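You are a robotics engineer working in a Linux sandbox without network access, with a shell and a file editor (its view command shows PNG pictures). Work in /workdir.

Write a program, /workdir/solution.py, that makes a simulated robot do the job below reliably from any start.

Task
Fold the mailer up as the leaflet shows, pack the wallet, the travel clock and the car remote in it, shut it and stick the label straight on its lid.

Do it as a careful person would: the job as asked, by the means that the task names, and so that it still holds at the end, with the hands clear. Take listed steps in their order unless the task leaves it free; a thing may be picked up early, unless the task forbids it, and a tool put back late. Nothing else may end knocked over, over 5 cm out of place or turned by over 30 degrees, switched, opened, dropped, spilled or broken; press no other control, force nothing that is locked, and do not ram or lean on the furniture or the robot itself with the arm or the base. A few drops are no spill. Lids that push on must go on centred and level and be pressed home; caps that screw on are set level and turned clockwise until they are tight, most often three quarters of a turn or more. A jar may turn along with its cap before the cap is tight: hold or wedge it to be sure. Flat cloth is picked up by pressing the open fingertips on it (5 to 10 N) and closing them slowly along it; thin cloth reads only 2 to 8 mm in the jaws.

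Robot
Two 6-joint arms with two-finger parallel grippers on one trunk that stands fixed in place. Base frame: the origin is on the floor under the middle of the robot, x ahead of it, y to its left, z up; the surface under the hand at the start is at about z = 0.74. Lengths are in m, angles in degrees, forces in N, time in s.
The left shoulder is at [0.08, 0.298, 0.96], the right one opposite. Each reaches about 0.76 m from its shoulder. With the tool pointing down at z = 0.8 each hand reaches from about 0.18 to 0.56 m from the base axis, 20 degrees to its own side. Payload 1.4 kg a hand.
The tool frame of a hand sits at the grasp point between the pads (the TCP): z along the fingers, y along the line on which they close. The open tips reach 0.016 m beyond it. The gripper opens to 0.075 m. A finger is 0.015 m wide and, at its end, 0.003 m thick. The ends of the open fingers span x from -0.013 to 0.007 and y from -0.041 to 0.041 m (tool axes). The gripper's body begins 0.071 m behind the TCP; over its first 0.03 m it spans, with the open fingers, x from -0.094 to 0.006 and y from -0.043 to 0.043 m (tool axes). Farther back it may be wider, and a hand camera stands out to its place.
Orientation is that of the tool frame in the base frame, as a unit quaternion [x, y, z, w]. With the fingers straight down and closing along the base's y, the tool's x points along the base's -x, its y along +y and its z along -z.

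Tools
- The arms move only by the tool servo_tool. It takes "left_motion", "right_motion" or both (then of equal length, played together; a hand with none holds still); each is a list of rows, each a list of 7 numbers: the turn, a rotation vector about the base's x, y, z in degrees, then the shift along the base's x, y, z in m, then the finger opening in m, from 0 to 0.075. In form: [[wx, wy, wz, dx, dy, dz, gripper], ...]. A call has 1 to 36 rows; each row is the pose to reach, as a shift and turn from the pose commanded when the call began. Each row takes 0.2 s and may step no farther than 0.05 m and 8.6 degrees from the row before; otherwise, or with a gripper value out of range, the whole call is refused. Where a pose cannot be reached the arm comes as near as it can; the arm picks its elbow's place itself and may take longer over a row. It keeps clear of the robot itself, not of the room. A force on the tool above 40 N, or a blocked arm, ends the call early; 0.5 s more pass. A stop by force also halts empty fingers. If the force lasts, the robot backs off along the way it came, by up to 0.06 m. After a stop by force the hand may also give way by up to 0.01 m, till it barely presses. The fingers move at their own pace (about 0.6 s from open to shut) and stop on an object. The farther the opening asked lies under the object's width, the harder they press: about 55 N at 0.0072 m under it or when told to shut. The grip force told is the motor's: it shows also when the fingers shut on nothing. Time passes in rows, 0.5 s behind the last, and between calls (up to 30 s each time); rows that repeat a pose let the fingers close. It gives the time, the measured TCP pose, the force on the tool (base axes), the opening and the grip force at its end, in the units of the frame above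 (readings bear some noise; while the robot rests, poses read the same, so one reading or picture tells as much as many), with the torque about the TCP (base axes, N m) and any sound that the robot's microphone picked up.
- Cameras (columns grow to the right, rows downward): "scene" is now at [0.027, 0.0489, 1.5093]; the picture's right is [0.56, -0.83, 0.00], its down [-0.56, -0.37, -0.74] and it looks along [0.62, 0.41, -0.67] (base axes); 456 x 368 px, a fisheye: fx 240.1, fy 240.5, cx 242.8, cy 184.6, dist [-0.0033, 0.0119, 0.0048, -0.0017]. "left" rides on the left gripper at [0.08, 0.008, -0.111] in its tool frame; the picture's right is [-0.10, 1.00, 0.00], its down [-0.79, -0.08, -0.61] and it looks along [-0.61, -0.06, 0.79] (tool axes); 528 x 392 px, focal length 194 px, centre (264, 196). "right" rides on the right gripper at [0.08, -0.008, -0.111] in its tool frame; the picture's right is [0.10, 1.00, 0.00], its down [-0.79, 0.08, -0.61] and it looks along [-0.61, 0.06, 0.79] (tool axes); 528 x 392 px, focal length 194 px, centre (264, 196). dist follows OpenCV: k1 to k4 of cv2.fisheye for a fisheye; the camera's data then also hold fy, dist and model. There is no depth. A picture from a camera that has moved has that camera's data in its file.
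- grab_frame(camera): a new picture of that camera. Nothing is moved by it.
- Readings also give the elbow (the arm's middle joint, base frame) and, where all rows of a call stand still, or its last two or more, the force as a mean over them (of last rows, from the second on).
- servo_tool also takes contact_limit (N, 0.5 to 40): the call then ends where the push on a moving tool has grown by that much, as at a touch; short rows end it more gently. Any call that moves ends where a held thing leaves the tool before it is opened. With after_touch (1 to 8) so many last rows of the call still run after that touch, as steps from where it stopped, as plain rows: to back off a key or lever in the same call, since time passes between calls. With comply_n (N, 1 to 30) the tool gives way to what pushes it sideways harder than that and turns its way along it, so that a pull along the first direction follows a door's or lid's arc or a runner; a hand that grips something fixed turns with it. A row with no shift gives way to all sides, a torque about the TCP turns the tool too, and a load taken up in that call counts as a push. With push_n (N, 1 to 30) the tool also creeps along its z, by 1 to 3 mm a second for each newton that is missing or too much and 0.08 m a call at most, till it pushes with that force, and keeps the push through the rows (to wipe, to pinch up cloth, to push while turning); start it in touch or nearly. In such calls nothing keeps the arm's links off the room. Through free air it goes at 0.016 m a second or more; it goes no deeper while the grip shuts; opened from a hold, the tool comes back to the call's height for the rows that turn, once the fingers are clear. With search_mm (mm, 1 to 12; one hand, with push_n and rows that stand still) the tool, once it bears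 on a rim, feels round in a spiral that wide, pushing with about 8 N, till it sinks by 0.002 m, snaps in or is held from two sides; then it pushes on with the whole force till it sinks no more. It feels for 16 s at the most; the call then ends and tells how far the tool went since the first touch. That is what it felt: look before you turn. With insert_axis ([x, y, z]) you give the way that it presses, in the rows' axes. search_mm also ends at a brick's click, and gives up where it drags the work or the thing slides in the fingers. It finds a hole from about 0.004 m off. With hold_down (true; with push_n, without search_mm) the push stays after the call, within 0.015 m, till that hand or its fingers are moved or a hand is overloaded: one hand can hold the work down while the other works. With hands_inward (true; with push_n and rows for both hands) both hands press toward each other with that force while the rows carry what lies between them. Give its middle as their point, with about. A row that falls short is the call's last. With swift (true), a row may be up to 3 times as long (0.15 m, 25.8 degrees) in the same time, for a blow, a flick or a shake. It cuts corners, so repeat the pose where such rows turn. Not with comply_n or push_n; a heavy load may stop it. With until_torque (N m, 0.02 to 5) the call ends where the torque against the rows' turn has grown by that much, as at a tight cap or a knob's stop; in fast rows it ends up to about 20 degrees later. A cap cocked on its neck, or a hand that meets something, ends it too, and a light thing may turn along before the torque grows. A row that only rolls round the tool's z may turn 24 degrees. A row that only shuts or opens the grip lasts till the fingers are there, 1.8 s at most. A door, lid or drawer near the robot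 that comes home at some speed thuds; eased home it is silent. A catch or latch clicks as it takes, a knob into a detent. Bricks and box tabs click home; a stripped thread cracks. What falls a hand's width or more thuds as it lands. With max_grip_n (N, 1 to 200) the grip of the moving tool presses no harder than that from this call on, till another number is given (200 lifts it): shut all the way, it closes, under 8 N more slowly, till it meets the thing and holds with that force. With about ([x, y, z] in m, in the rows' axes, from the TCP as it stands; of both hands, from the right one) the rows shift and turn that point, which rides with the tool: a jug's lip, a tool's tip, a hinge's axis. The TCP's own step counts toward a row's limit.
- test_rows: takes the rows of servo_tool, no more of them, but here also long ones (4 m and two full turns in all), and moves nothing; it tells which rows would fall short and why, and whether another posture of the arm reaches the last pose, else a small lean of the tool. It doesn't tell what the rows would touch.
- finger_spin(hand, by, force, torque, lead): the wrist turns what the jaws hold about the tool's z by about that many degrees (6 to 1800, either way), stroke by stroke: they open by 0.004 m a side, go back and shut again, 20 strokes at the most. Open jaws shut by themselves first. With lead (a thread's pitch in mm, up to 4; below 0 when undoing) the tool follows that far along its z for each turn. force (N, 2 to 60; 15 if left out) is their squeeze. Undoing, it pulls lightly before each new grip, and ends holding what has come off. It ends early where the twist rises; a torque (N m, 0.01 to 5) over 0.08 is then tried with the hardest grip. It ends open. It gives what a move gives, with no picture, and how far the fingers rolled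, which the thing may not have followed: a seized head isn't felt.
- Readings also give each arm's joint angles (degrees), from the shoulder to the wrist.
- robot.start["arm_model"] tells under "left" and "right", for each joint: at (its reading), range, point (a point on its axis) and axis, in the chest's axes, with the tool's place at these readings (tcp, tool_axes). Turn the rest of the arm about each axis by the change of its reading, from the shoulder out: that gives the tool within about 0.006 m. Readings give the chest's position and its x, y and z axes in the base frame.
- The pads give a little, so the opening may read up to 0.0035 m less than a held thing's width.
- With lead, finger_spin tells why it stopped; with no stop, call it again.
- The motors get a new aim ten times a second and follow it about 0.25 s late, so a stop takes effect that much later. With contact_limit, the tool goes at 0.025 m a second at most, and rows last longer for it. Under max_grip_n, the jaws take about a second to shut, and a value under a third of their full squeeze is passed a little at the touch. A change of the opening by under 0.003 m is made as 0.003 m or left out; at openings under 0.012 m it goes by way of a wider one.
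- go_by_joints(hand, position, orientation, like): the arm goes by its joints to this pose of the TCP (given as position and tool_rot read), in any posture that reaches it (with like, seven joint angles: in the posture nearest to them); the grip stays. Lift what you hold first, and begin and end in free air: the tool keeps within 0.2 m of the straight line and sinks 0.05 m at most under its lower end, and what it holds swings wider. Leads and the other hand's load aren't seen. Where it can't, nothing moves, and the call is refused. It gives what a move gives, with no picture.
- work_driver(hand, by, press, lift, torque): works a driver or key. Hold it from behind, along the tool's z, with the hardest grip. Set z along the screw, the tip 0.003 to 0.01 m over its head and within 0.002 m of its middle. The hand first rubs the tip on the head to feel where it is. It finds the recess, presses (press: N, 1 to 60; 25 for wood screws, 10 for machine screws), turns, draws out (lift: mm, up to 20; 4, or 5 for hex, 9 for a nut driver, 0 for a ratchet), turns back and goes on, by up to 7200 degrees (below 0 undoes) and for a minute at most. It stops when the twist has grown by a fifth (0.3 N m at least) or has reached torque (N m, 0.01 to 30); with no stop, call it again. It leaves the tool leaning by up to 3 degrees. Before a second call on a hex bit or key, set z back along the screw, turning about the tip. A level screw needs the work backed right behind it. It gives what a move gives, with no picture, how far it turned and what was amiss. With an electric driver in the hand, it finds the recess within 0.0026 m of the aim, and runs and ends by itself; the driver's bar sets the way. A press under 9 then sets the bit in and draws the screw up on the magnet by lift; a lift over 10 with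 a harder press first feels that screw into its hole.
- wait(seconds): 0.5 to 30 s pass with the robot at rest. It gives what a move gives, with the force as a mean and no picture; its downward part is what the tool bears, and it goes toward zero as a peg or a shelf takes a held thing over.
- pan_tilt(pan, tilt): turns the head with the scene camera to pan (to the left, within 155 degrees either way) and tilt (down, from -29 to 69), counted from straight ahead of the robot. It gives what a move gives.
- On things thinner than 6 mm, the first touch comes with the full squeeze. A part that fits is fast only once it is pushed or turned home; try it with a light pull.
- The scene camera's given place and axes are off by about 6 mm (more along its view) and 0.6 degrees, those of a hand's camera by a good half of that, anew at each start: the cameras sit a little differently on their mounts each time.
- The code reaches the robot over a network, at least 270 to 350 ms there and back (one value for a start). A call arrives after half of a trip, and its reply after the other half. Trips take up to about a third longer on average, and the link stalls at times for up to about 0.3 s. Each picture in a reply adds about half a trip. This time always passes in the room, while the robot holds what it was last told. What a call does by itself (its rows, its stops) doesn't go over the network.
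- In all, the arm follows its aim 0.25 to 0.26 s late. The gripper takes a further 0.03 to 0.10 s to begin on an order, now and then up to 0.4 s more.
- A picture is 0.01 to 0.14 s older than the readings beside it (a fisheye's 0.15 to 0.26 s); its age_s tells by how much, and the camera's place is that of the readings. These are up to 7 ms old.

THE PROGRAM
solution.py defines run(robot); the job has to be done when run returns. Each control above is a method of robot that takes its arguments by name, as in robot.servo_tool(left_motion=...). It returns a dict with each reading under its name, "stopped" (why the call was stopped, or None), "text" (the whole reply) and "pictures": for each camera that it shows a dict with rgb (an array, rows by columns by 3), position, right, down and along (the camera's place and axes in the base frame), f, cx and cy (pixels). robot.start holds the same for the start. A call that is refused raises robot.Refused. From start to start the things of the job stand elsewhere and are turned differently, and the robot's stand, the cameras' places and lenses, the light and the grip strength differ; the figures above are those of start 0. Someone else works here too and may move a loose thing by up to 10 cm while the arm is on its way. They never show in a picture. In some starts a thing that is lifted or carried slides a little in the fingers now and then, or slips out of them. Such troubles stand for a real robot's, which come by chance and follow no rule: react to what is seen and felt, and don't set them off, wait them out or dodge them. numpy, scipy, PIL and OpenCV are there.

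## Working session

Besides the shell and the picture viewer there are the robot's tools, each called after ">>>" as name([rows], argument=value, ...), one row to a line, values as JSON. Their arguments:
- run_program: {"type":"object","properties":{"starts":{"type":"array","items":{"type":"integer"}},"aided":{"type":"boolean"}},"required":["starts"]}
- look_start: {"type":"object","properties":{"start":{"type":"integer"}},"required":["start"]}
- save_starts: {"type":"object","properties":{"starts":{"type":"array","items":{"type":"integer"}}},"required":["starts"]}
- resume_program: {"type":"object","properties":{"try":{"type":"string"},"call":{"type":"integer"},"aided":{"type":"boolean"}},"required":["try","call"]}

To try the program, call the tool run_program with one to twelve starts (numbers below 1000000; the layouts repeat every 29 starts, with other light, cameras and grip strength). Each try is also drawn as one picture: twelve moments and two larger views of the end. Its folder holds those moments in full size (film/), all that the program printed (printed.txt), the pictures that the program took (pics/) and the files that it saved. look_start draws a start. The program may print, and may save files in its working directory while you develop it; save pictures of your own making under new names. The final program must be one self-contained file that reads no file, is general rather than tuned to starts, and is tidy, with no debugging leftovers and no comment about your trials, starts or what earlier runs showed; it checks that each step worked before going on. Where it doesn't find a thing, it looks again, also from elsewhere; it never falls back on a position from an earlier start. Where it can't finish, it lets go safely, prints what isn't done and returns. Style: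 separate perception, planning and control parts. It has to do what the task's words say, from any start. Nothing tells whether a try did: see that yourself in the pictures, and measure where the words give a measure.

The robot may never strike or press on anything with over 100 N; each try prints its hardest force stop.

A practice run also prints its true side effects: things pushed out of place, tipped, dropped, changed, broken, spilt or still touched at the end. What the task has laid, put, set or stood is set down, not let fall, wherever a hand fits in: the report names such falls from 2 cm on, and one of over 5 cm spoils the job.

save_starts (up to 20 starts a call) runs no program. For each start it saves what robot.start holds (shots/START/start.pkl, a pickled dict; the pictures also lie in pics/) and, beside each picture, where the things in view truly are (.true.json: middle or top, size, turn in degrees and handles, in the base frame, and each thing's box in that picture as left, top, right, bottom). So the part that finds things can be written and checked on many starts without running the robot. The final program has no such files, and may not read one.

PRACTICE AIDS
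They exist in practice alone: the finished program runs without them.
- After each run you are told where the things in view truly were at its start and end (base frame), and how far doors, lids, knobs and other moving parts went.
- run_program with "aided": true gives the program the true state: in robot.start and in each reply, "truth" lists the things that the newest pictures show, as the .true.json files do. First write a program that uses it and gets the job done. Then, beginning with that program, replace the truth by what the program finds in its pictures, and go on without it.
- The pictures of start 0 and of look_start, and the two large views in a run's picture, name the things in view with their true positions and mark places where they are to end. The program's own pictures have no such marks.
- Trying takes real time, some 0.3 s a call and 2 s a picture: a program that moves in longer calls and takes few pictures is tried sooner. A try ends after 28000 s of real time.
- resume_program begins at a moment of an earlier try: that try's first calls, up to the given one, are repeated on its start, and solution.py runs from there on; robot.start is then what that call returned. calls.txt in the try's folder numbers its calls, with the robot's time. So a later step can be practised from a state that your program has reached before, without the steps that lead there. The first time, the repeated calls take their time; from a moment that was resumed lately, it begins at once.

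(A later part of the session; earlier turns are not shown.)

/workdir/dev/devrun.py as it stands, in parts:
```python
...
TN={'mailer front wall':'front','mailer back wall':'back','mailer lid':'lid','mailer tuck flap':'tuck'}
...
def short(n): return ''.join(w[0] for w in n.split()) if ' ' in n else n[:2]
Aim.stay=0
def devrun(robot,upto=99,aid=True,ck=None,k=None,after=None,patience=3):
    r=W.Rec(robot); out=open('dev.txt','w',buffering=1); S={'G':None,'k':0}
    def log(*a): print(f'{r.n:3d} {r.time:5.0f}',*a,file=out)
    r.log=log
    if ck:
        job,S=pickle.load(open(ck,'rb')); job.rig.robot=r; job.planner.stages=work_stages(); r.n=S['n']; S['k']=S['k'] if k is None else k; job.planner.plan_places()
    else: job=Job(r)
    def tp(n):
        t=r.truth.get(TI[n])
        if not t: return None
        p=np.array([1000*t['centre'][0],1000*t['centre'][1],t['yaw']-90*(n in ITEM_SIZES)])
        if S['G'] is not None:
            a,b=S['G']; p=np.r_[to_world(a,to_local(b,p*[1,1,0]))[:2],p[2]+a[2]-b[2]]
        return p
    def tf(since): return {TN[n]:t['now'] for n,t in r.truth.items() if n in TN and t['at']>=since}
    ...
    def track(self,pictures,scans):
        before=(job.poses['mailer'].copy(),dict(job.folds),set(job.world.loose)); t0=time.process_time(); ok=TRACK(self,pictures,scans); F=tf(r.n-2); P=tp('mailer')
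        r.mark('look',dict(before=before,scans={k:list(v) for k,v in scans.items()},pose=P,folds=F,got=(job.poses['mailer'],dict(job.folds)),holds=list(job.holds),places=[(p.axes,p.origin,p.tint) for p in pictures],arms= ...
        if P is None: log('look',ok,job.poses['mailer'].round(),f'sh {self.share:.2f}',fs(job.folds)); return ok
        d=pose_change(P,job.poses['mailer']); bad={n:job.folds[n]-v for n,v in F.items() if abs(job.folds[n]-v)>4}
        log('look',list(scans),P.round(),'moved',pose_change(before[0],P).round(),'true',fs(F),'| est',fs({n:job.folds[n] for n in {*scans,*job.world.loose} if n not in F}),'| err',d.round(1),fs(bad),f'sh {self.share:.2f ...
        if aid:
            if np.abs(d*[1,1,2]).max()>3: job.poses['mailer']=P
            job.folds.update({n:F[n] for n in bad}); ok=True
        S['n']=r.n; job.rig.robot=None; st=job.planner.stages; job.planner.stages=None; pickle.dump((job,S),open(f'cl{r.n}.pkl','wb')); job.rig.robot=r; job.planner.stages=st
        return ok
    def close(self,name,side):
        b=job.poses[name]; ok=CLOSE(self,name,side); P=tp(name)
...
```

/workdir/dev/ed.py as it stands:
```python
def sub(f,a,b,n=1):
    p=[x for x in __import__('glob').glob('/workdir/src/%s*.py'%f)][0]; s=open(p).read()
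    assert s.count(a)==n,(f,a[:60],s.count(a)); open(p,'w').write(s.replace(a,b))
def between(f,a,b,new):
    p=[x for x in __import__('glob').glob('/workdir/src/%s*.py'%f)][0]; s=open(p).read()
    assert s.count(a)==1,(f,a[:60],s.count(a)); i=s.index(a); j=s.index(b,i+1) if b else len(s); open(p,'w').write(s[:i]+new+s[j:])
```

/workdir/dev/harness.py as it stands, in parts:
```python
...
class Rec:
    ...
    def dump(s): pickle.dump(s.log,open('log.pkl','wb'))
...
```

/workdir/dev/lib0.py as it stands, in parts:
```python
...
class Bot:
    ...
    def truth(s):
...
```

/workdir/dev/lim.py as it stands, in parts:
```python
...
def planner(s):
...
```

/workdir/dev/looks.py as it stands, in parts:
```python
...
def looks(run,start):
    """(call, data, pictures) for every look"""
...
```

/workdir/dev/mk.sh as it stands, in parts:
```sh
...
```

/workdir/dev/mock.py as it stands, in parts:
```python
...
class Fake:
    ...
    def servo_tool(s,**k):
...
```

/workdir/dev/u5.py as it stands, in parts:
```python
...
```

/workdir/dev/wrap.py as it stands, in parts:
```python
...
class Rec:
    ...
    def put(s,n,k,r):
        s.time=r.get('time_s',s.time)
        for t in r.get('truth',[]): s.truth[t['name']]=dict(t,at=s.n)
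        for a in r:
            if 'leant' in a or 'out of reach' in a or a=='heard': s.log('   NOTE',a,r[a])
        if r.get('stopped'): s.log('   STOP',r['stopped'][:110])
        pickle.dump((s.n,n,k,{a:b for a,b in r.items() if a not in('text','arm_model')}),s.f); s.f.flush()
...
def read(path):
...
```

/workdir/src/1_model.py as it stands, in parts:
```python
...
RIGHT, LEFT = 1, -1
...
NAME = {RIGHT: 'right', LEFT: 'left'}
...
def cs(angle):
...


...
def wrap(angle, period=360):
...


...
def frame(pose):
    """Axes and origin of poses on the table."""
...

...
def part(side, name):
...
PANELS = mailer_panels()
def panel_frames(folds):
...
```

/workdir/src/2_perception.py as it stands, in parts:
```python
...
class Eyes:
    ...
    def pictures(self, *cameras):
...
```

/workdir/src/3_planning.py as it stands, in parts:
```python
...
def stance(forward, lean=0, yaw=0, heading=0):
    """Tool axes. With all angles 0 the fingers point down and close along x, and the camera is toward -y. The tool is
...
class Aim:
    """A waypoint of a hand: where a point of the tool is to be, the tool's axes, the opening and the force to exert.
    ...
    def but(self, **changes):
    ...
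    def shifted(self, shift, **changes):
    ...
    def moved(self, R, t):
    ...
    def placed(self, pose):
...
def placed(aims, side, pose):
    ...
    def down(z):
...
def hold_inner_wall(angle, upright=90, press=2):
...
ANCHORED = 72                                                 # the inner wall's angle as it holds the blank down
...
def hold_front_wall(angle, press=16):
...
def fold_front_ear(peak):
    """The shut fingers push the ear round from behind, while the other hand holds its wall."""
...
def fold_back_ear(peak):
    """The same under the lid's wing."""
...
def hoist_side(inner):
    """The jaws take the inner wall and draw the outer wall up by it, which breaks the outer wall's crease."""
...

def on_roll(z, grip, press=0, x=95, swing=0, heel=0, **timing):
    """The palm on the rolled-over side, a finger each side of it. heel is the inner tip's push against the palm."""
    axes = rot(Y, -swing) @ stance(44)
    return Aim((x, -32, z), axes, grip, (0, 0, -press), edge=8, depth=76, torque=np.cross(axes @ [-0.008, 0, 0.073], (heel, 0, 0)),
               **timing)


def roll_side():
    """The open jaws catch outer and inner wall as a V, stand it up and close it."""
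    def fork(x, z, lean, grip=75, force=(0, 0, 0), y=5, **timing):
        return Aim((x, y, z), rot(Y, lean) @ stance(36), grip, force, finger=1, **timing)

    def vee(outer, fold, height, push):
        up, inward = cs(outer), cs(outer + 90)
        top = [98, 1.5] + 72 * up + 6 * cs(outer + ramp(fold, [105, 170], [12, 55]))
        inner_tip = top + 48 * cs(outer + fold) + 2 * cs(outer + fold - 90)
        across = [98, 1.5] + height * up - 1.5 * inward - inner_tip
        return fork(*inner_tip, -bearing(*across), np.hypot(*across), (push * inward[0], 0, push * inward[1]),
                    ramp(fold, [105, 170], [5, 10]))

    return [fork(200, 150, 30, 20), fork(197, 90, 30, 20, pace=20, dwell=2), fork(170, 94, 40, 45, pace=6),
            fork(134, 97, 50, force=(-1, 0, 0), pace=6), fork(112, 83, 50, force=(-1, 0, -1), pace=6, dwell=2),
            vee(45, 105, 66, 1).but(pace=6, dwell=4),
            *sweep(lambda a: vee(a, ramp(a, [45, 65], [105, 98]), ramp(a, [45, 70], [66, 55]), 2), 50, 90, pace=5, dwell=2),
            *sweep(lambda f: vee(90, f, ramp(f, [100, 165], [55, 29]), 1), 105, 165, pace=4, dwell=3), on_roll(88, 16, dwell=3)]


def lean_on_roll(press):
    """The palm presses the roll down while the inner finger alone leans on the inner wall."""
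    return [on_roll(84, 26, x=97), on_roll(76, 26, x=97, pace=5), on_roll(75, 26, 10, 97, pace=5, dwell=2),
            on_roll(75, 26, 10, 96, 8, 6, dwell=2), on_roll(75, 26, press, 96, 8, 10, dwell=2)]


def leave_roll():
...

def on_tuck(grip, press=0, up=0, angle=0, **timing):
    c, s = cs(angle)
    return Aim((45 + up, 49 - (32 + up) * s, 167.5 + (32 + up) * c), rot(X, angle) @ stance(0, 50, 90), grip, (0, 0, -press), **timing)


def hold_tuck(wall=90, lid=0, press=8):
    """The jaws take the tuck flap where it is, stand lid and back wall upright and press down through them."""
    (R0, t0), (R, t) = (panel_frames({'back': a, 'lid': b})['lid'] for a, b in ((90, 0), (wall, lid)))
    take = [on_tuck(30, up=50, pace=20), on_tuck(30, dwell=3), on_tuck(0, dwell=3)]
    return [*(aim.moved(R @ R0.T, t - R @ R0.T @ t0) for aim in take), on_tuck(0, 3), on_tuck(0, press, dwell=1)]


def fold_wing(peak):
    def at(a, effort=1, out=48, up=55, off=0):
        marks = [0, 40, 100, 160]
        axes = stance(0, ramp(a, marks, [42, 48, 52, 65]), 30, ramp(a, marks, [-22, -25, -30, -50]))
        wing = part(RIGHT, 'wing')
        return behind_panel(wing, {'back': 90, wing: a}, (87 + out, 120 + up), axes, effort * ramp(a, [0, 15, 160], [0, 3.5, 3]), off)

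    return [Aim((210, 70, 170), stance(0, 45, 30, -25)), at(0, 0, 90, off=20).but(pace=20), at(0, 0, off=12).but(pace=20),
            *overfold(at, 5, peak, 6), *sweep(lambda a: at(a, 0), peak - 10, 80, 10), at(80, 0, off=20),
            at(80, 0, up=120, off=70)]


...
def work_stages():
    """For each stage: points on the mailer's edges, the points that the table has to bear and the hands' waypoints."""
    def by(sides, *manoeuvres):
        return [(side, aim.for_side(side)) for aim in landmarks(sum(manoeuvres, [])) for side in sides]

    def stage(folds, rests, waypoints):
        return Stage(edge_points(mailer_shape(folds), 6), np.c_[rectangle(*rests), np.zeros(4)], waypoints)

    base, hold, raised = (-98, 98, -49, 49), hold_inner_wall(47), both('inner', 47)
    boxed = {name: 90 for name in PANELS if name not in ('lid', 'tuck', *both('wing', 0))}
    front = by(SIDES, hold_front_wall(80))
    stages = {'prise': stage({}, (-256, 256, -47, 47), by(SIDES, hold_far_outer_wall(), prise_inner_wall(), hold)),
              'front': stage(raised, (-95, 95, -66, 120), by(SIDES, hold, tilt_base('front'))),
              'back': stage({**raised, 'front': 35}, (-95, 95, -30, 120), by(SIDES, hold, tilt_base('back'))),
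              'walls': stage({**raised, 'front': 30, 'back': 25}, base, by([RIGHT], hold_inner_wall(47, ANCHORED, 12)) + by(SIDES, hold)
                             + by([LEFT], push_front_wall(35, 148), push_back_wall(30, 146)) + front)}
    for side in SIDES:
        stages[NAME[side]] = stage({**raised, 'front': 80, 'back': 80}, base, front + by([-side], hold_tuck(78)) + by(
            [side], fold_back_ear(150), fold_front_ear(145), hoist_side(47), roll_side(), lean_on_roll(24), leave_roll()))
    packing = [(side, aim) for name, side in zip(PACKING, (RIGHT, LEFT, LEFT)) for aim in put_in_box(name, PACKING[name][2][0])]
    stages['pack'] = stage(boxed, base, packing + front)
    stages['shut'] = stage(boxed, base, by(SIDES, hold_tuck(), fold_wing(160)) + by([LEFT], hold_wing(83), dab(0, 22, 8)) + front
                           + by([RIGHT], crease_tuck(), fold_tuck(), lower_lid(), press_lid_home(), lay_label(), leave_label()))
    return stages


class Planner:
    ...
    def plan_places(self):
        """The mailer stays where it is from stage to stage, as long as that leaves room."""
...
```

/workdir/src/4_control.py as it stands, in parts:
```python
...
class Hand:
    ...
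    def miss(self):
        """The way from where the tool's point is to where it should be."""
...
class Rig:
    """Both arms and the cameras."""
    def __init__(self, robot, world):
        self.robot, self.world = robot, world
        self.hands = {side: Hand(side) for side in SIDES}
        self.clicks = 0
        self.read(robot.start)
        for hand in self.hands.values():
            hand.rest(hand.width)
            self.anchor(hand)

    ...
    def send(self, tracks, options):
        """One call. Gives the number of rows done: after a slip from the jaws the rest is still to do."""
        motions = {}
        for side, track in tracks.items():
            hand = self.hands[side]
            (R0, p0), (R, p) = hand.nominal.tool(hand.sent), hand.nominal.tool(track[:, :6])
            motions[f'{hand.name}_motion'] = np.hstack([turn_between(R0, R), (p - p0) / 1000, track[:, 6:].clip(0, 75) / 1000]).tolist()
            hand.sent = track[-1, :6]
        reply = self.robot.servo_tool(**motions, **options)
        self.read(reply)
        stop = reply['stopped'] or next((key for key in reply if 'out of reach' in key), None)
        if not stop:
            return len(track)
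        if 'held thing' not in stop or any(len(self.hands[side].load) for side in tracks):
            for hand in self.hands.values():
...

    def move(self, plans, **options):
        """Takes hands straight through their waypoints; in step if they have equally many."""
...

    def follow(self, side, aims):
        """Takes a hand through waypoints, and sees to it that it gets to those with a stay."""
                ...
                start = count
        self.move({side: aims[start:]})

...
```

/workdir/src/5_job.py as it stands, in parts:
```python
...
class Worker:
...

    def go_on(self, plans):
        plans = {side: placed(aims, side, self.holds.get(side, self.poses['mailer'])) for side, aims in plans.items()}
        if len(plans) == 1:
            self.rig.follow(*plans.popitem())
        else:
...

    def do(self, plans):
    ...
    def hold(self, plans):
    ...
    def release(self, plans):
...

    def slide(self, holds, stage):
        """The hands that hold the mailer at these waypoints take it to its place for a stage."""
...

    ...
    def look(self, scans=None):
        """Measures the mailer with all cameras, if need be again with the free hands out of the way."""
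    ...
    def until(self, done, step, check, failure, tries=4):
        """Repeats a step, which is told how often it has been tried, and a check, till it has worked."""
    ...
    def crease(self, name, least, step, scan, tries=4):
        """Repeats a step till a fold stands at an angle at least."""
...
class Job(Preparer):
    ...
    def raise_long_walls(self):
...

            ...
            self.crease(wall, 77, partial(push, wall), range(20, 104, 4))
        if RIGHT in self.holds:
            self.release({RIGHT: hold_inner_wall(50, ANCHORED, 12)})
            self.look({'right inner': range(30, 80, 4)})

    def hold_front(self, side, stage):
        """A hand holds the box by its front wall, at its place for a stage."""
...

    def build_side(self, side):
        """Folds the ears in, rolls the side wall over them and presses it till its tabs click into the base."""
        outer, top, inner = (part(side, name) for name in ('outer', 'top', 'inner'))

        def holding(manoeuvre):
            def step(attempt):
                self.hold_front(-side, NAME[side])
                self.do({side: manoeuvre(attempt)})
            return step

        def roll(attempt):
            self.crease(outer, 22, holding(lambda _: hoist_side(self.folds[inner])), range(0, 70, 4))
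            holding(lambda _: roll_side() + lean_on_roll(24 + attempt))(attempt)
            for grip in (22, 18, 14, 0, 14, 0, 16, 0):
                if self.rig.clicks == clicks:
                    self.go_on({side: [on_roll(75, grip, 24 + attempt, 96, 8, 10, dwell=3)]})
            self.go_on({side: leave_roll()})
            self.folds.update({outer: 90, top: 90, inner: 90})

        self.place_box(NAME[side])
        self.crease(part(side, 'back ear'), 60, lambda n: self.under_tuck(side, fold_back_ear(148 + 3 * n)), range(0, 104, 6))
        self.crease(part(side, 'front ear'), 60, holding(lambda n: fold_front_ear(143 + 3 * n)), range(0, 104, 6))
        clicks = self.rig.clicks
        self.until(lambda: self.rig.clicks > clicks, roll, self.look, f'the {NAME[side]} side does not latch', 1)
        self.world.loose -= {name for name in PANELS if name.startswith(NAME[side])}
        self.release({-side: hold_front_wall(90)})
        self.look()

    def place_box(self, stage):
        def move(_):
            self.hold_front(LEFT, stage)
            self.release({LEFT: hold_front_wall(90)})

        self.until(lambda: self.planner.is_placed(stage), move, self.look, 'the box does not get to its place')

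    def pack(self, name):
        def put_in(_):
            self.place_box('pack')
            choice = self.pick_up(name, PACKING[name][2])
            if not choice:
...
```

```bash
cd /workdir; cat runs/077_start11/printed.txt | cut -c1-200; tail -32 runs/077_start11/solution.py | cut -c1-220; for n in 074 078 079; do echo == $n; cat runs/${n}_start11/printed.txt | cut -c1-170 | tail -16; done
```

```text
f24 [90, 59, 90, 70, 108] [ 94.3 -35.   67.7] 101.7 [-4. -0. 25.]     tab [90.08  2.63] w 0.0267 3.7 z 67.7
NOTE heard click
g22 [90, 60, 90, 95, 85] [ 93.8 -35.2  64.7] 101.0 [-2.  3. 23.] click    tab [92.52 -0.  ] w 0.0218 0.1 z 64.7
CHECKPOINT p 145
ease [90, 60, 90, 94, 86] [ 97.2 -33.2  77.9] 97.5 [ 0.  1. -1.]     tab [91.24  0.16] w 0.0258 0.1 z 77.9
import sys; sys.path.insert(0,'/workdir/dev')
from lib5 import *
def run(robot):
    b=Bot(robot); b.load('/workdir/runs/076_start11/p.pkl'); R,L=Side(b,1),Side(b,-1); S=R; w='r'; h='right'
    def go(tag,*way,v=0.01,hold=3):
        S.move(v,w=list(way),hold=hold)
        if DRY[0]: b.st(tag)
        else:
            A=b.ang(); T=rz(b.box[2]).T@b.arm[h].pose(b.q(h))[1]
            print(tag,[round(A.get(k,0)) for k in('fw','bw','row','rwt','riw')],b.where(h,b.arm[h].pt),b.where(h)[0],np.round(b.last[h+'_contact_force']),b.last.get('heard',''),end=''); tab(b,w) if all(w+k in A for k in(
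    try:
        go('f24',heel(S,96,75,26,24,8,0,1,10),hold=1)
        for g in (22,18,14,0):
            go('g%d'%g,heel(S,96,75,g,24,8,0,1,10),hold=4)
            if heard(b,0): break
        else:
            go('flat',heel(S,95,75,0,28,0,0,1,0))
            go('open',heel(S,95,75,14,28,0,0,1,0))
        b.save('p')
        go('ease',heel(S,96,80,26))
    finally: b.r.dump()
== 074
  File "/workdir/dev/lib4.py", line 9, in move
    def move(z,v=0.01,hold=2,**k): z.b.move(v,hold,**{z.n[a]:w for a,w in k.items()})
                                   ~~~~~~~~^^^^^^^^^^^^^^^^^^^^^^^^^^^^^^^^^^^^^^^^^^
  File "/workdir/dev/lib2.py", line 25, in move
    s.play({{'l':'left','r':'right'}[h]:s.lpath({'l':'left','r':'right'}[h],w,v) for h,w in k.items()},hold)
    ~~~~~~^^^^^^^^^^^^^^^^^^^^^^^^^^^^^^^^^^^^^^^^^^^^^^^^^^^^^^^^^^^^^^^^^^^^^^^^^^^^^^^^^^^^^^^^^^^^^^^^^^
  File "/workdir/dev/lib3.py", line 23, in play
    if DRY[0] is None: return super().play(paths,hold,**kw)
                              ~~~~~~~~~~~~^^^^^^^^^^^^^^^^^
  File "/workdir/dev/lib1.py", line 15, in play
    return super().play(out,hold,**kw)
           ~~~~~~~~~~~~^^^^^^^^^^^^^^^
  File "/workdir/dev/lib0.py", line 61, in play
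    if 'held thing' not in s.last['stopped']: raise RuntimeError(s.last['stopped'])
                                              ^^^^^^^^^^^^^^^^^^^^^^^^^^^^^^^^^^^^^
RuntimeError: stopped in row 2 (left hand): the force on the tool passed its limit at 40 N (the readings are from after the stop); the commanded pose is now the measured 
== 078
free bw=60 fw=90 liw=47 rbe=89 rfe=89 riw=86 row=90 rwt=94 [0 2 2] 1 0
at bw=60 fw=90 rbe=89 rfe=89 riw=86 row=90 rwt=94 [0 1 2] 1 0
bw70 l [-63 116 177] [ 0  1 -1] bw=70 fw=90 rbe=89 rfe=89 riw=86 row=90 rwt=94 [0 1 2] 1 1
bw80 l [-65  85 188] [-1  5  0] bw=71 fw=90 l=8 rbe=89 rfe=89 riw=86 row=90 rwt=94 tf=2 [-2 -4  6] 4 2
bw90 l [-67  55 192] [-1  5  0] bw=71 fw=90 l=16 rbe=89 rfe=89 riw=87 row=90 rwt=94 tf=3 [ -4 -11   7] 8 3
bw100 l [-68  22 188] [-1  5  1] bw=72 fw=90 l=29 rbe=89 rfe=89 riw=87 row=90 rwt=93 tf=3 [ -5 -14   6] 9 2
rest bw=72 fw=90 l=12 rbe=89 rfe=89 riw=88 row=90 rwt=92 [ -4 -13   4] 9 1
CHECKPOINT p 157
== 079
NOTE stops so far 1, the hardest at 40 N
NOTE stops so far 1, the hardest at 40 N
NOTE stops so far 1, the hardest at 40 N
tuck r [ 48  47 189] [ 0  1 10] bw=90 fw=90 lwt=93 riw=88 rlw=86 row=90 rwt=91 [ 0 -2  2] 0 0
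NOTE stops so far 1, the hardest at 40 N
NOTE stops so far 1, the hardest at 40 N
at wing fw=91 lfe=89 liw=86 low=90 lwt=93 riw=88 rlw=86 rwt=91 [ 0 -2  2] 0 0
NOTE stops so far 1, the hardest at 40 N
w40 l [-124   10  121] [-1  3  0] r [ 48  46 189] [0 1 9] bw=90 fw=90 lfe=89 liw=86 llw=50 low=90 lwt=93 rlw=86 rwt=91 [ 1 -3  1] 0 0
NOTE stops so far 1, the hardest at 40 N
w100 l [-76  -8 125] [-2 -1  0] r [ 48  47 189] [0 2 9] fw=90 lfe=89 liw=86 llw=101 low=90 lwt=93 rlw=86 rwt=91 [ 1 -3  2] 0 0
NOTE stops so far 1, the hardest at 40 N
w160 l [-47  27 126] [-1 -1  2] r [ 48  48 189] [0 2 8] bw=90 fw=90 lfe=89 liw=86 llw=156 low=90 lwt=93 rlw=86 [ 1 -3  2] 0 1
NOTE stops so far 1, the hardest at 40 N
rest bw=90 llw=83 low=90 lwt=93 riw=88 rlw=86 row=90 rwt=91 [ 1 -2  2] 0 1
CHECKPOINT wings 270
```

```bash
cd /workdir; python - <<'EOF'
p='/workdir/dev/devrun.py'; s=open(p).read()
s=s.replace("""        S['n']=r.n; job.rig.robot=None; st=job.planner.stages; job.planner.stages=None; pickle.dump((job,S),open(f'cl{r.n}.pkl','wb')); job.rig.robot=r; job.planner.stages=st
        return ok
""","""        CK(); return ok
    def CK():
        S['n']=r.n; job.rig.robot=None; st=job.planner.stages; job.planner.stages=None; pickle.dump((job,S),open(f'cl{r.n}.pkl','wb')); job.rig.robot=r; job.planner.stages=st
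    job.__class__.CK=staticmethod(CK)
""").replace("; job.planner.plan_places()\n","; replan and job.planner.plan_places()\n").replace("after=None,","after=None,replan=False,")
s+='''
def snap(job,r,log,tag,side=None,cams=('scene',)):
    job.eyes.pictures(*cams); F={TN[n]:t['now'] for n,t in r.truth.items() if n in TN and t['at']>=r.n-len(cams)+1}; tab=''
    if side and all(part(side,n) in F for n in('outer','top','inner')):
        o,t,i=(F[part(side,n)] for n in('outer','top','inner')); tab='tab '+str(([98,1.5]+72*cs(o)+6*cs(o+t)+73*cs(o+t+i)).round(1))
    log(tag,' '.join(f'{short(n)}={v:.0f}' for n,v in F.items() if abs(v)>2.5),tab,*(() if side is None else ('miss',(job.hands[side].miss()@frame(job.poses['mailer'])[0]).round(1),'w',round(job.hands[side].width,1),r.last[NAME[side]+'_gripper_force'],r.last[NAME[side]+'_contact_force'])))
'''
open(p,'w').write(s)
p='/workdir/dev/wrap.py'; s=open(p).read()
s=s.replace("        s.time=r.get('time_s',s.time)\n","        s.time=r.get('time_s',s.time)\n        if 'left_position' in r: s.last=r\n"); open(p,'w').write(s)
EOF
cat > /tmp/x.py <<'EOF'
def exp(job,r,log):
    side=RIGHT
    def go(tag,*aims,**o):
        job.rig.move({side:placed(aims,side,job.poses['mailer'])},**o); snap(job,r,log,tag,side,('scene',LEFT))
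    job.do({side:roll_side()}); job.CK(); log('CK')
    go('palm',on_roll(84,22,x=96),on_roll(76,22,x=96,pace=5),on_roll(75,22,10,96,pace=5,dwell=2))
    go('grip6',on_roll(75,0,10,96,dwell=8),max_grip_n=6)
    for p in (16,22,27,32):
        go(f'p{p}',on_roll(75,0,p,96,dwell=3))
        if job.rig.clicks: break
    else:
        for g in (10,15,25,10,6,3):
            go(f'g{g}',on_roll(75,0,30,96,dwell=4),max_grip_n=g)
            if job.rig.clicks: break
    go('leave',*leave_roll(),max_grip_n=200)
EOF
dev/mk.sh "upto=0, ck='/workdir/runs/103_start11/cl262.pkl', after=exp" /tmp/x.py
```

```text
(no output)
```

>>> resume_program(try="103_start11", call=262, aided=true)

```text
start 11: the program ran to its end; ended at 782 s after 49 calls; force stops 0; side effects: none; picture: runs/105_start11/film.png
truly, at the start (base frame, m): mailer middle [0.388, 0.004, 0.741], turned -81.0 degrees; wallet middle [0.401, 0.49, 0.748], turned 153.0 degrees; mailer inside top [0.392, 0.005, 0.743], turned -81.0 degrees; travel clock middle [0.325, 0.33, 0.748], turned 50.0 degrees; car remote middle [0.535, -0.195, 0.748], turned 34.0 degrees; label middle [0.376, -0.354, 0.815], turned -106.0 degrees; mailer left inner wall middle [0.355, 0.213, 0.741], turned to -0.0 degrees (shut 90.0, open 0.0); mailer left wall top middle [0.361, 0.175, 0.741], turned to -0.0 degrees (shut 90.0, open 0.0); mailer left outer wall middle [0.367, 0.137, 0.741], turned to -0.0 degrees (shut 90.0, open 0.0); label feeder middle [0.422, -0.367, 0.777], turned -106.0 degrees; mailer left back ear middle [0.451, 0.133, 0.741], turned to 0.0 degrees (shut 90.0, open 0.0); mailer left front ear middle [0.288, 0.107, 0.741], turned to -0.0 degrees (shut 90.0, open 0.0); mailer left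 lid wing middle [0.534, 0.142, 0.741], turned to 0.0 degrees (shut 90.0, open 0.0); mailer back wall middle [0.471, 0.018, 0.741], turned to -0.0 degrees (shut 90.0, open 0.0); mailer front wall middle [0.305, -0.009, 0.741], turned to 0.0 degrees (shut 90.0, open 0.0); mailer lid middle [0.553, 0.031, 0.741], turned to -0.0 degrees (shut 90.0, open 0.0)
truly, at the end (base frame, m): mailer middle [0.378, 0.035, 0.741], turned -81.0 degrees; wallet middle [0.401, 0.49, 0.748], turned 153.0 degrees; mailer inside top [0.381, 0.036, 0.743], turned -81.0 degrees; travel clock middle [0.394, 0.375, 0.748], turned 12.0 degrees; car remote middle [0.572, -0.275, 0.748], turned -28.0 degrees; label middle [0.376, -0.354, 0.815], turned -106.0 degrees; label feeder middle [0.422, -0.367, 0.777], turned -106.0 degrees; mailer left inner wall middle [0.347, 0.23, 0.769], turned to 52.8 degrees (shut 90.0, open 0.0); mailer left lid wing middle [0.408, 0.154, 0.859], turned to 0.1 degrees (shut 90.0, open 0.0); mailer left front ear middle [0.311, 0.143, 0.775], turned to -1.1 degrees (shut 90.0, open 0.0)
truly, parts that move: mailer left inner wall turns from 90 (shut) to 0 (open) degrees: -0 at the start, -0 to 52.8 on the way, 52.8 at the end; mailer left wall top turns from 90 (shut) to 0 (open) degrees: -0 at the start, -0 to 0.5 on the way, 0.5 at the end; mailer left outer wall turns from 90 (shut) to 0 (open) degrees: -0 at the start, -0 to 0.2 on the way, -0 at the end; mailer left back ear turns from 90 (shut) to 0 (open) degrees: 0 at the start, -1.2 to 0 on the way, -1.2 at the end; mailer left front ear turns from 90 (shut) to 0 (open) degrees: -0 at the start, -1.1 to -0 on the way, -1.1 at the end; mailer left lid wing turns from 90 (shut) to 0 (open) degrees: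 0 at the start, 0 to 0.1 on the way, 0.1 at the end; mailer back wall turns from 90 (shut) to 0 (open) degrees: -0 at the start, -0 to 88.3 on the way, 88.3 at the end; mailer front wall turns from 90 (shut) to 0 (open) degrees: 0 at the start, 0 to 90.2 on the way, 90.2 at the end
OK 782
```

```bash
cd /workdir; cat runs/105*/dev.txt | cut -c1-220
```

```text
265   718    STOP stopped in row 28 (right hand): the held thing left the tool; the commanded pose is now the measured one
267   722    STOP stopped in row 5 (right hand): the held thing left the tool; the commanded pose is now the measured one
269   725 CK
272   728 palm fr=90 ri=121 ba=80 li=5 rfe=90 ro=90 rbe=90  miss [ 6.1 -0.7  0.2] w 22.2 0.0 [-2.1, 0.2, 10.2]
275   732 grip6 fr=90 ri=120 ba=80 li=5 rfe=90 ro=90 rbe=90  miss [ 2.  -1.   1.2] w 9.0 8.2 [-1.2, -0.2, 7.9]
278   735 p16 fr=90 ri=119 ba=80 li=5 rfe=90 ro=90 rbe=90  miss [ 2.9 -1.3  1.2] w 9.0 8.5 [-0.6, 1.3, 14.6]
281   738 p22 fr=90 ri=115 ba=80 li=5 rfe=90 ro=90 rbe=90  miss [ 3.9 -1.7  1.2] w 9.0 8.9 [-1.1, 0.9, 22.5]
284   741 p27 fr=90 ri=110 ba=80 li=5 rfe=90 ro=90 rbe=90  miss [3.1 0.6 4.3] w 9.0 9.2 [-1.3, 2.3, 24.9]
287   744 p32 fr=90 ri=105 ba=80 li=5 rfe=90 ro=90 rbe=89  miss [3.1 0.9 7. ] w 9.1 9.6 [-1.2, 2.9, 29.2]
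290   747 g10 fr=90 ri=103 ba=80 li=5 rfe=89 ro=90 rbe=89  miss [3.  1.1 7.2] w 9.1 9.5 [-2.0, 1.5, 25.9]
293   750 g15 fr=90 ri=102 ba=80 li=5 rfe=89 ro=90 rbe=90  miss [3.  0.9 7.1] w 9.0 15.9 [-0.4, 2.2, 25.2]
296   752 g25 fr=90 ri=102 ba=80 li=5 rfe=89 ro=90 rbe=90  miss [2.9 1.1 7.6] w 9.0 22.0 [-1.4, 1.3, 26.4]
299   755 g10 fr=90 ri=101 ba=80 li=5 rfe=89 ro=90 rbe=90  miss [2.9 0.9 7.2] w 9.1 12.0 [-0.3, 2.0, 25.3]
300   758    NOTE heard click
302   758 g6 fr=90 ri=100 ba=86 li=5 rfe=89 ro=90 rbe=89  miss [3.1 0.8 7.1] w 9.1 6.2 [-1.2, 2.5, 25.4]
305   764 leave fr=90 ri=92 ba=88 li=5 rfe=89 ro=90 rbe=89 rt=87 tab [91.2  0.9] miss [-0.2 -1.4  0.3] w 26.2 0.1 [1.0, -0.3, -2.6]
305   764 > back_off
309   768 end fr=90 ri=92 li=5 rfe=89 ro=90 rbe=89 rt=87
311   782 END OK
```

```bash
cd /workdir; python - <<'EOF'
exec(open('/workdir/dev/ed.py').read())
between(3,"def on_roll(","def roll_side():",'''def on_roll(z, grip, press=0, **timing):
    """The palm on the rolled-over side, a finger each side of it."""
    return Aim((96, -32, z), stance(44), grip, (0, 0, -press), edge=8, depth=76, **timing)


''')
between(3,"def lean_on_roll(","def on_tuck(",'''def seat_palm():
    return [on_roll(84, 22), on_roll(76, 22, pace=5), on_roll(75, 22, 10, pace=5, dwell=2)]


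def press_roll(press):
    """A light squeeze keeps the tabs over their slots while the palm presses them in; then the jaws let it slide."""
    return [on_roll(73, 0, 12, dwell=7), on_roll(73, 0, press, dwell=12)], [on_roll(73, 14, press, dwell=12)]


def leave_roll():
    return [on_roll(73, 26, 12, dwell=1), on_roll(78, 26, dwell=1), on_roll(90, 26), on_roll(170, 26, pace=20).shifted((0, -28, 0))]


''')
between(3,"def hold_tuck(","def fold_wing(",'''def hold_tuck(wall=90, lid=0, bend=0, press=8):
    """The jaws take the tuck flap where it is, stand the back wall upright, with a bend in the lid, and press down."""
    def at(aim, *angles):
        (R0, t0), (R, t) = (panel_frames({'back': a, 'lid': b})['lid'] for a, b in ((90, 0), angles))
        return aim.moved(R @ R0.T, t - R @ R0.T @ t0).but(force=aim.force)

    return [*(at(aim, wall, lid) for aim in (on_tuck(30, up=50, pace=20), on_tuck(30, dwell=3), on_tuck(0, dwell=3))),
            at(on_tuck(0, 3), 90, bend), at(on_tuck(0, press, dwell=1), 90, bend)]


''')
sub(3,"by([-side], hold_tuck(78))","by([-side], hold_tuck(78, 5, 9))")
sub(3,"roll_side(), lean_on_roll(24), leave_roll()))","roll_side(), *press_roll(33), leave_roll()))")
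sub(5,'''    def go_on(self, plans):
        plans = {side: placed(aims, side, self.holds.get(side, self.poses['mailer'])) for side, aims in plans.items()}
        if len(plans) == 1:
            self.rig.follow(*plans.popitem())''','''    def go_on(self, plans, **options):
        plans = {side: placed(aims, side, self.holds.get(side, self.poses['mailer'])) for side, aims in plans.items()}
        if len(plans) == 1:
            self.rig.follow(*plans.popitem(), **options)''')
sub(4,"def follow(self, side, aims):","def follow(self, side, aims, **options):")
sub(4,"self.move({side: aims[start:]})","self.move({side: aims[start:]}, **options)")
sub(4,'''        reply = self.robot.servo_tool(**motions, **options)
''','''        if 'max_grip_n' in options:
            self.gentle |= set(tracks)
        elif self.gentle & set(tracks):
            options, self.gentle = {**options, 'max_grip_n': 200}, self.gentle - set(tracks)
        reply = self.robot.servo_tool(**motions, **options)
''')
sub(4,"        self.clicks = 0\n","        self.clicks = 0\n        self.gentle = set()                 # the hands whose grip is limited\n")
between(5,"    def build_side(self, side):","    def place_box(self, stage):",'''    def build_side(self, side):
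        """Folds the ears in, rolls the side wall over them and presses it till its tabs click into the base."""
        outer, top, inner = (part(side, name) for name in ('outer', 'top', 'inner'))

        def front_ear(count):
            self.hold_front(-side, NAME[side])
            self.do({side: fold_front_ear(143 + 3 * count)})

        def held(manoeuvre):
            if -side not in self.holds:
                self.hold({-side: hold_tuck(self.folds['back'], self.folds['lid'], 9, 10)})
                self.folds.update({'back': 89, 'lid': 9})
                self.look()
            self.do({side: manoeuvre})

        def roll(count):
            self.crease(outer, 22, lambda _: held(hoist_side(self.folds[inner])), range(0, 70, 4))
            held(roll_side() + seat_palm())
            self.folds.update({outer: 55, top: 40, inner: 75})
            for press, squeeze in ((29, 6), (32, 8), (35, 11), (36, 7)):
                for aims in press_roll(press):
                    if self.rig.clicks == clicks:
                        self.go_on({side: aims}, max_grip_n=squeeze)
            self.go_on({side: leave_roll()})

        def check():
            if self.rig.clicks == clicks:
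                self.look({outer: range(20, 94, 4), inner: range(40, 110, 4)})

        self.crease(part(side, 'front ear'), 60, front_ear, range(0, 104, 6))
        self.let_go(-side, hold_front_wall(90), {'front': 84})
        self.crease(part(side, 'back ear'), 60, lambda count: held(fold_back_ear(148 + 3 * count)), range(0, 104, 6))
        clicks = self.rig.clicks
        self.until(lambda: self.rig.clicks > clicks, roll, check, f'the {NAME[side]} side does not latch', 3)
        self.world.loose -= {name for name in PANELS if name.startswith(NAME[side])}
        self.folds.update({name: 90 for name in (outer, top, inner, part(side, 'front ear'), part(side, 'back ear'))})
        self.let_go(-side, hold_tuck(87, 6, 9), {'back': 87, 'lid': 6})

''')
sub(5,'''    def slide(self, holds, stage):''','''    def let_go(self, side, hold, folds):
        """Ends a hold, after which some folds are expected to spring to other angles, and looks."""
        if side in self.holds:
            self.release({side: hold})
            self.folds.update(folds)
            self.look()

    def slide(self, holds, stage):''')
sub(5,'''        if RIGHT in self.holds:
            self.release({RIGHT: hold_inner_wall(50, ANCHORED, 12)})
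            self.look({'right inner': range(30, 80, 4)})''','''        self.let_go(RIGHT, hold_inner_wall(50, ANCHORED, 12), {'right inner': 52})''')
p='/workdir/dev/devrun.py'; s=open(p).read()
s=s.replace("Aim.stay=0\n","Aim.stay=0; Rig.gentle=set()\n"); open(p,'w').write(s)
EOF
python dev/mock.py 11 2>&1 | tail -3;  dev/mk.sh "upto=8, k=6, replan=True, ck='/workdir/runs/103_start11/cl209.pkl'"
```

```text
11 FAIL build the right side TypeError("dry.<locals>.g2() got an unexpected keyword argument 'max_grip_n'")
11 9/0 94/1 160/9 240/0 368/1 435/1 calls 133 clo>[401. 373.] rem>[ 601. -199.] drag
    {'prise': (395, 35, -82), 'front': (395, 35, -82), 'back': (380, 35, -82), 'walls': (395, -25, -74), 'right': (380, 55, -82), 'left': (380, -25, -98), 'pack': (425, 15, -90), 'shut': (410, -25, -98)} {}
```

```bash
cd /workdir; ls; ls runs | tail -8; wc -l src/*.py; tail -5 solution.py
```

```text
__pycache__
dev
pics
runs
shots
solution.py
src
start0
v
100_start18
100_start6
100_start8
101_start11
102_start11
103_start11
104_start11
105_start11
   339 src/1_model.py
   447 src/2_perception.py
   731 src/3_planning.py
   248 src/4_control.py
   430 src/5_job.py
  2195 total
    job.eyes.pictures(*cams); F={TN[n]:t['now'] for n,t in r.truth.items() if n in TN and t['at']>=r.n-len(cams)+1}; tab=''
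    if side and all(part(side,n) in F for n in('outer','top','inner')):
        o,t,i=(F[part(side,n)] for n in('outer','top','inner')); tab='tab '+str(([98,1.5]+72*cs(o)+6*cs(o+t)+73*cs(o+t+i)).round(1))
    log(tag,' '.join(f'{short(n)}={v:.0f}' for n,v in F.items() if abs(v)>2.5),tab,*(() if side is None else ('miss',(job.hands[side].miss()@frame(job.poses['mailer'])[0]).round(1),'w',round(job.hands[side].width,1),r.last[NAME[side]+'_gripper_force'],r.last[NAME[side]+'_contact_force'])))
def run(robot): devrun(robot,upto=8, k=6, replan=True, ck='/workdir/runs/103_start11/cl209.pkl')
```

>>> resume_program(try="103_start11", call=209, aided=true)

```text
start 11: the program ran to its end; ended at 980 s after 154 calls; force stops 0; side effects: none; picture: runs/106_start11/film.png
truly, at the start (base frame, m): mailer middle [0.388, 0.004, 0.741], turned -81.0 degrees; wallet middle [0.401, 0.49, 0.748], turned 153.0 degrees; mailer inside top [0.392, 0.005, 0.743], turned -81.0 degrees; travel clock middle [0.325, 0.33, 0.748], turned 50.0 degrees; car remote middle [0.535, -0.195, 0.748], turned 34.0 degrees; label middle [0.376, -0.354, 0.815], turned -106.0 degrees; mailer left inner wall middle [0.355, 0.213, 0.741], turned to -0.0 degrees (shut 90.0, open 0.0); mailer left wall top middle [0.361, 0.175, 0.741], turned to -0.0 degrees (shut 90.0, open 0.0); mailer left outer wall middle [0.367, 0.137, 0.741], turned to -0.0 degrees (shut 90.0, open 0.0); label feeder middle [0.422, -0.367, 0.777], turned -106.0 degrees; mailer left back ear middle [0.451, 0.133, 0.741], turned to 0.0 degrees (shut 90.0, open 0.0); mailer left front ear middle [0.288, 0.107, 0.741], turned to -0.0 degrees (shut 90.0, open 0.0); mailer left lid wing middle [0.534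, 0.142, 0.741], turned to 0.0 degrees (shut 90.0, open 0.0); mailer back wall middle [0.471, 0.018, 0.741], turned to -0.0 degrees (shut 90.0, open 0.0); mailer front wall middle [0.305, -0.009, 0.741], turned to 0.0 degrees (shut 90.0, open 0.0); mailer lid middle [0.553, 0.031, 0.741], turned to -0.0 degrees (shut 90.0, open 0.0)
truly, at the end (base frame, m): mailer middle [0.377, 0.057, 0.742], turned -77.0 degrees; wallet middle [0.401, 0.49, 0.748], turned 153.0 degrees; mailer inside top [0.381, 0.058, 0.743], turned -77.0 degrees; travel clock middle [0.394, 0.375, 0.748], turned 12.0 degrees; car remote middle [0.572, -0.275, 0.748], turned -28.0 degrees; label middle [0.376, -0.354, 0.815], turned -106.0 degrees; label feeder middle [0.422, -0.367, 0.777], turned -106.0 degrees; mailer left inner wall middle [0.331, 0.249, 0.769], turned to 52.7 degrees (shut 90.0, open 0.0); mailer left wall top middle [0.337, 0.226, 0.742], turned to 0.4 degrees (shut 90.0, open 0.0); mailer left lid wing middle [0.411, 0.181, 0.858], turned to 0.1 degrees (shut 90.0, open 0.0); mailer left front ear middle [0.299, 0.159, 0.776], turned to -1.0 degrees (shut 90.0, open 0.0); mailer left outer wall middle [0.346, 0.188, 0.742], turned to -0.5 degrees (shut 90.0, open 0.0); mailer left back ear middle [0.403, 0.183, 0.776], turned to -1.2 degrees (shut 90.0, open 0.0)
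truly, parts that move: mailer left inner wall turns from 90 (shut) to 0 (open) degrees: -0 at the start, -0 to 53 on the way, 52.7 at the end; mailer left wall top turns from 90 (shut) to 0 (open) degrees: -0 at the start, -0 to 0.5 on the way, 0.4 at the end; mailer left outer wall turns from 90 (shut) to 0 (open) degrees: -0 at the start, -0.5 to 0.3 on the way, -0.5 at the end; mailer left back ear turns from 90 (shut) to 0 (open) degrees: 0 at the start, -1.3 to 0 on the way, -1.2 at the end; mailer left front ear turns from 90 (shut) to 0 (open) degrees: -0 at the start, -1.1 to -0 on the way, -1 at the end; mailer left lid wing turns from 90 (shut) to 0 (open) degrees: 0 at the start, 0 to 0.1 on the way, 0.1 at the end; mailer back wall turns from 90 (shut) to 0 (open) degrees: -0 at the start, -0 to 91.8 on the way, 81.5 at the end; mailer front wall turns from 90 (shut) to 0 (open) degrees: 0 at the start, 0 to 143 on the way, 84.7 at the end
FAIL build the right side: Trouble('the right side does not latch') 980
```

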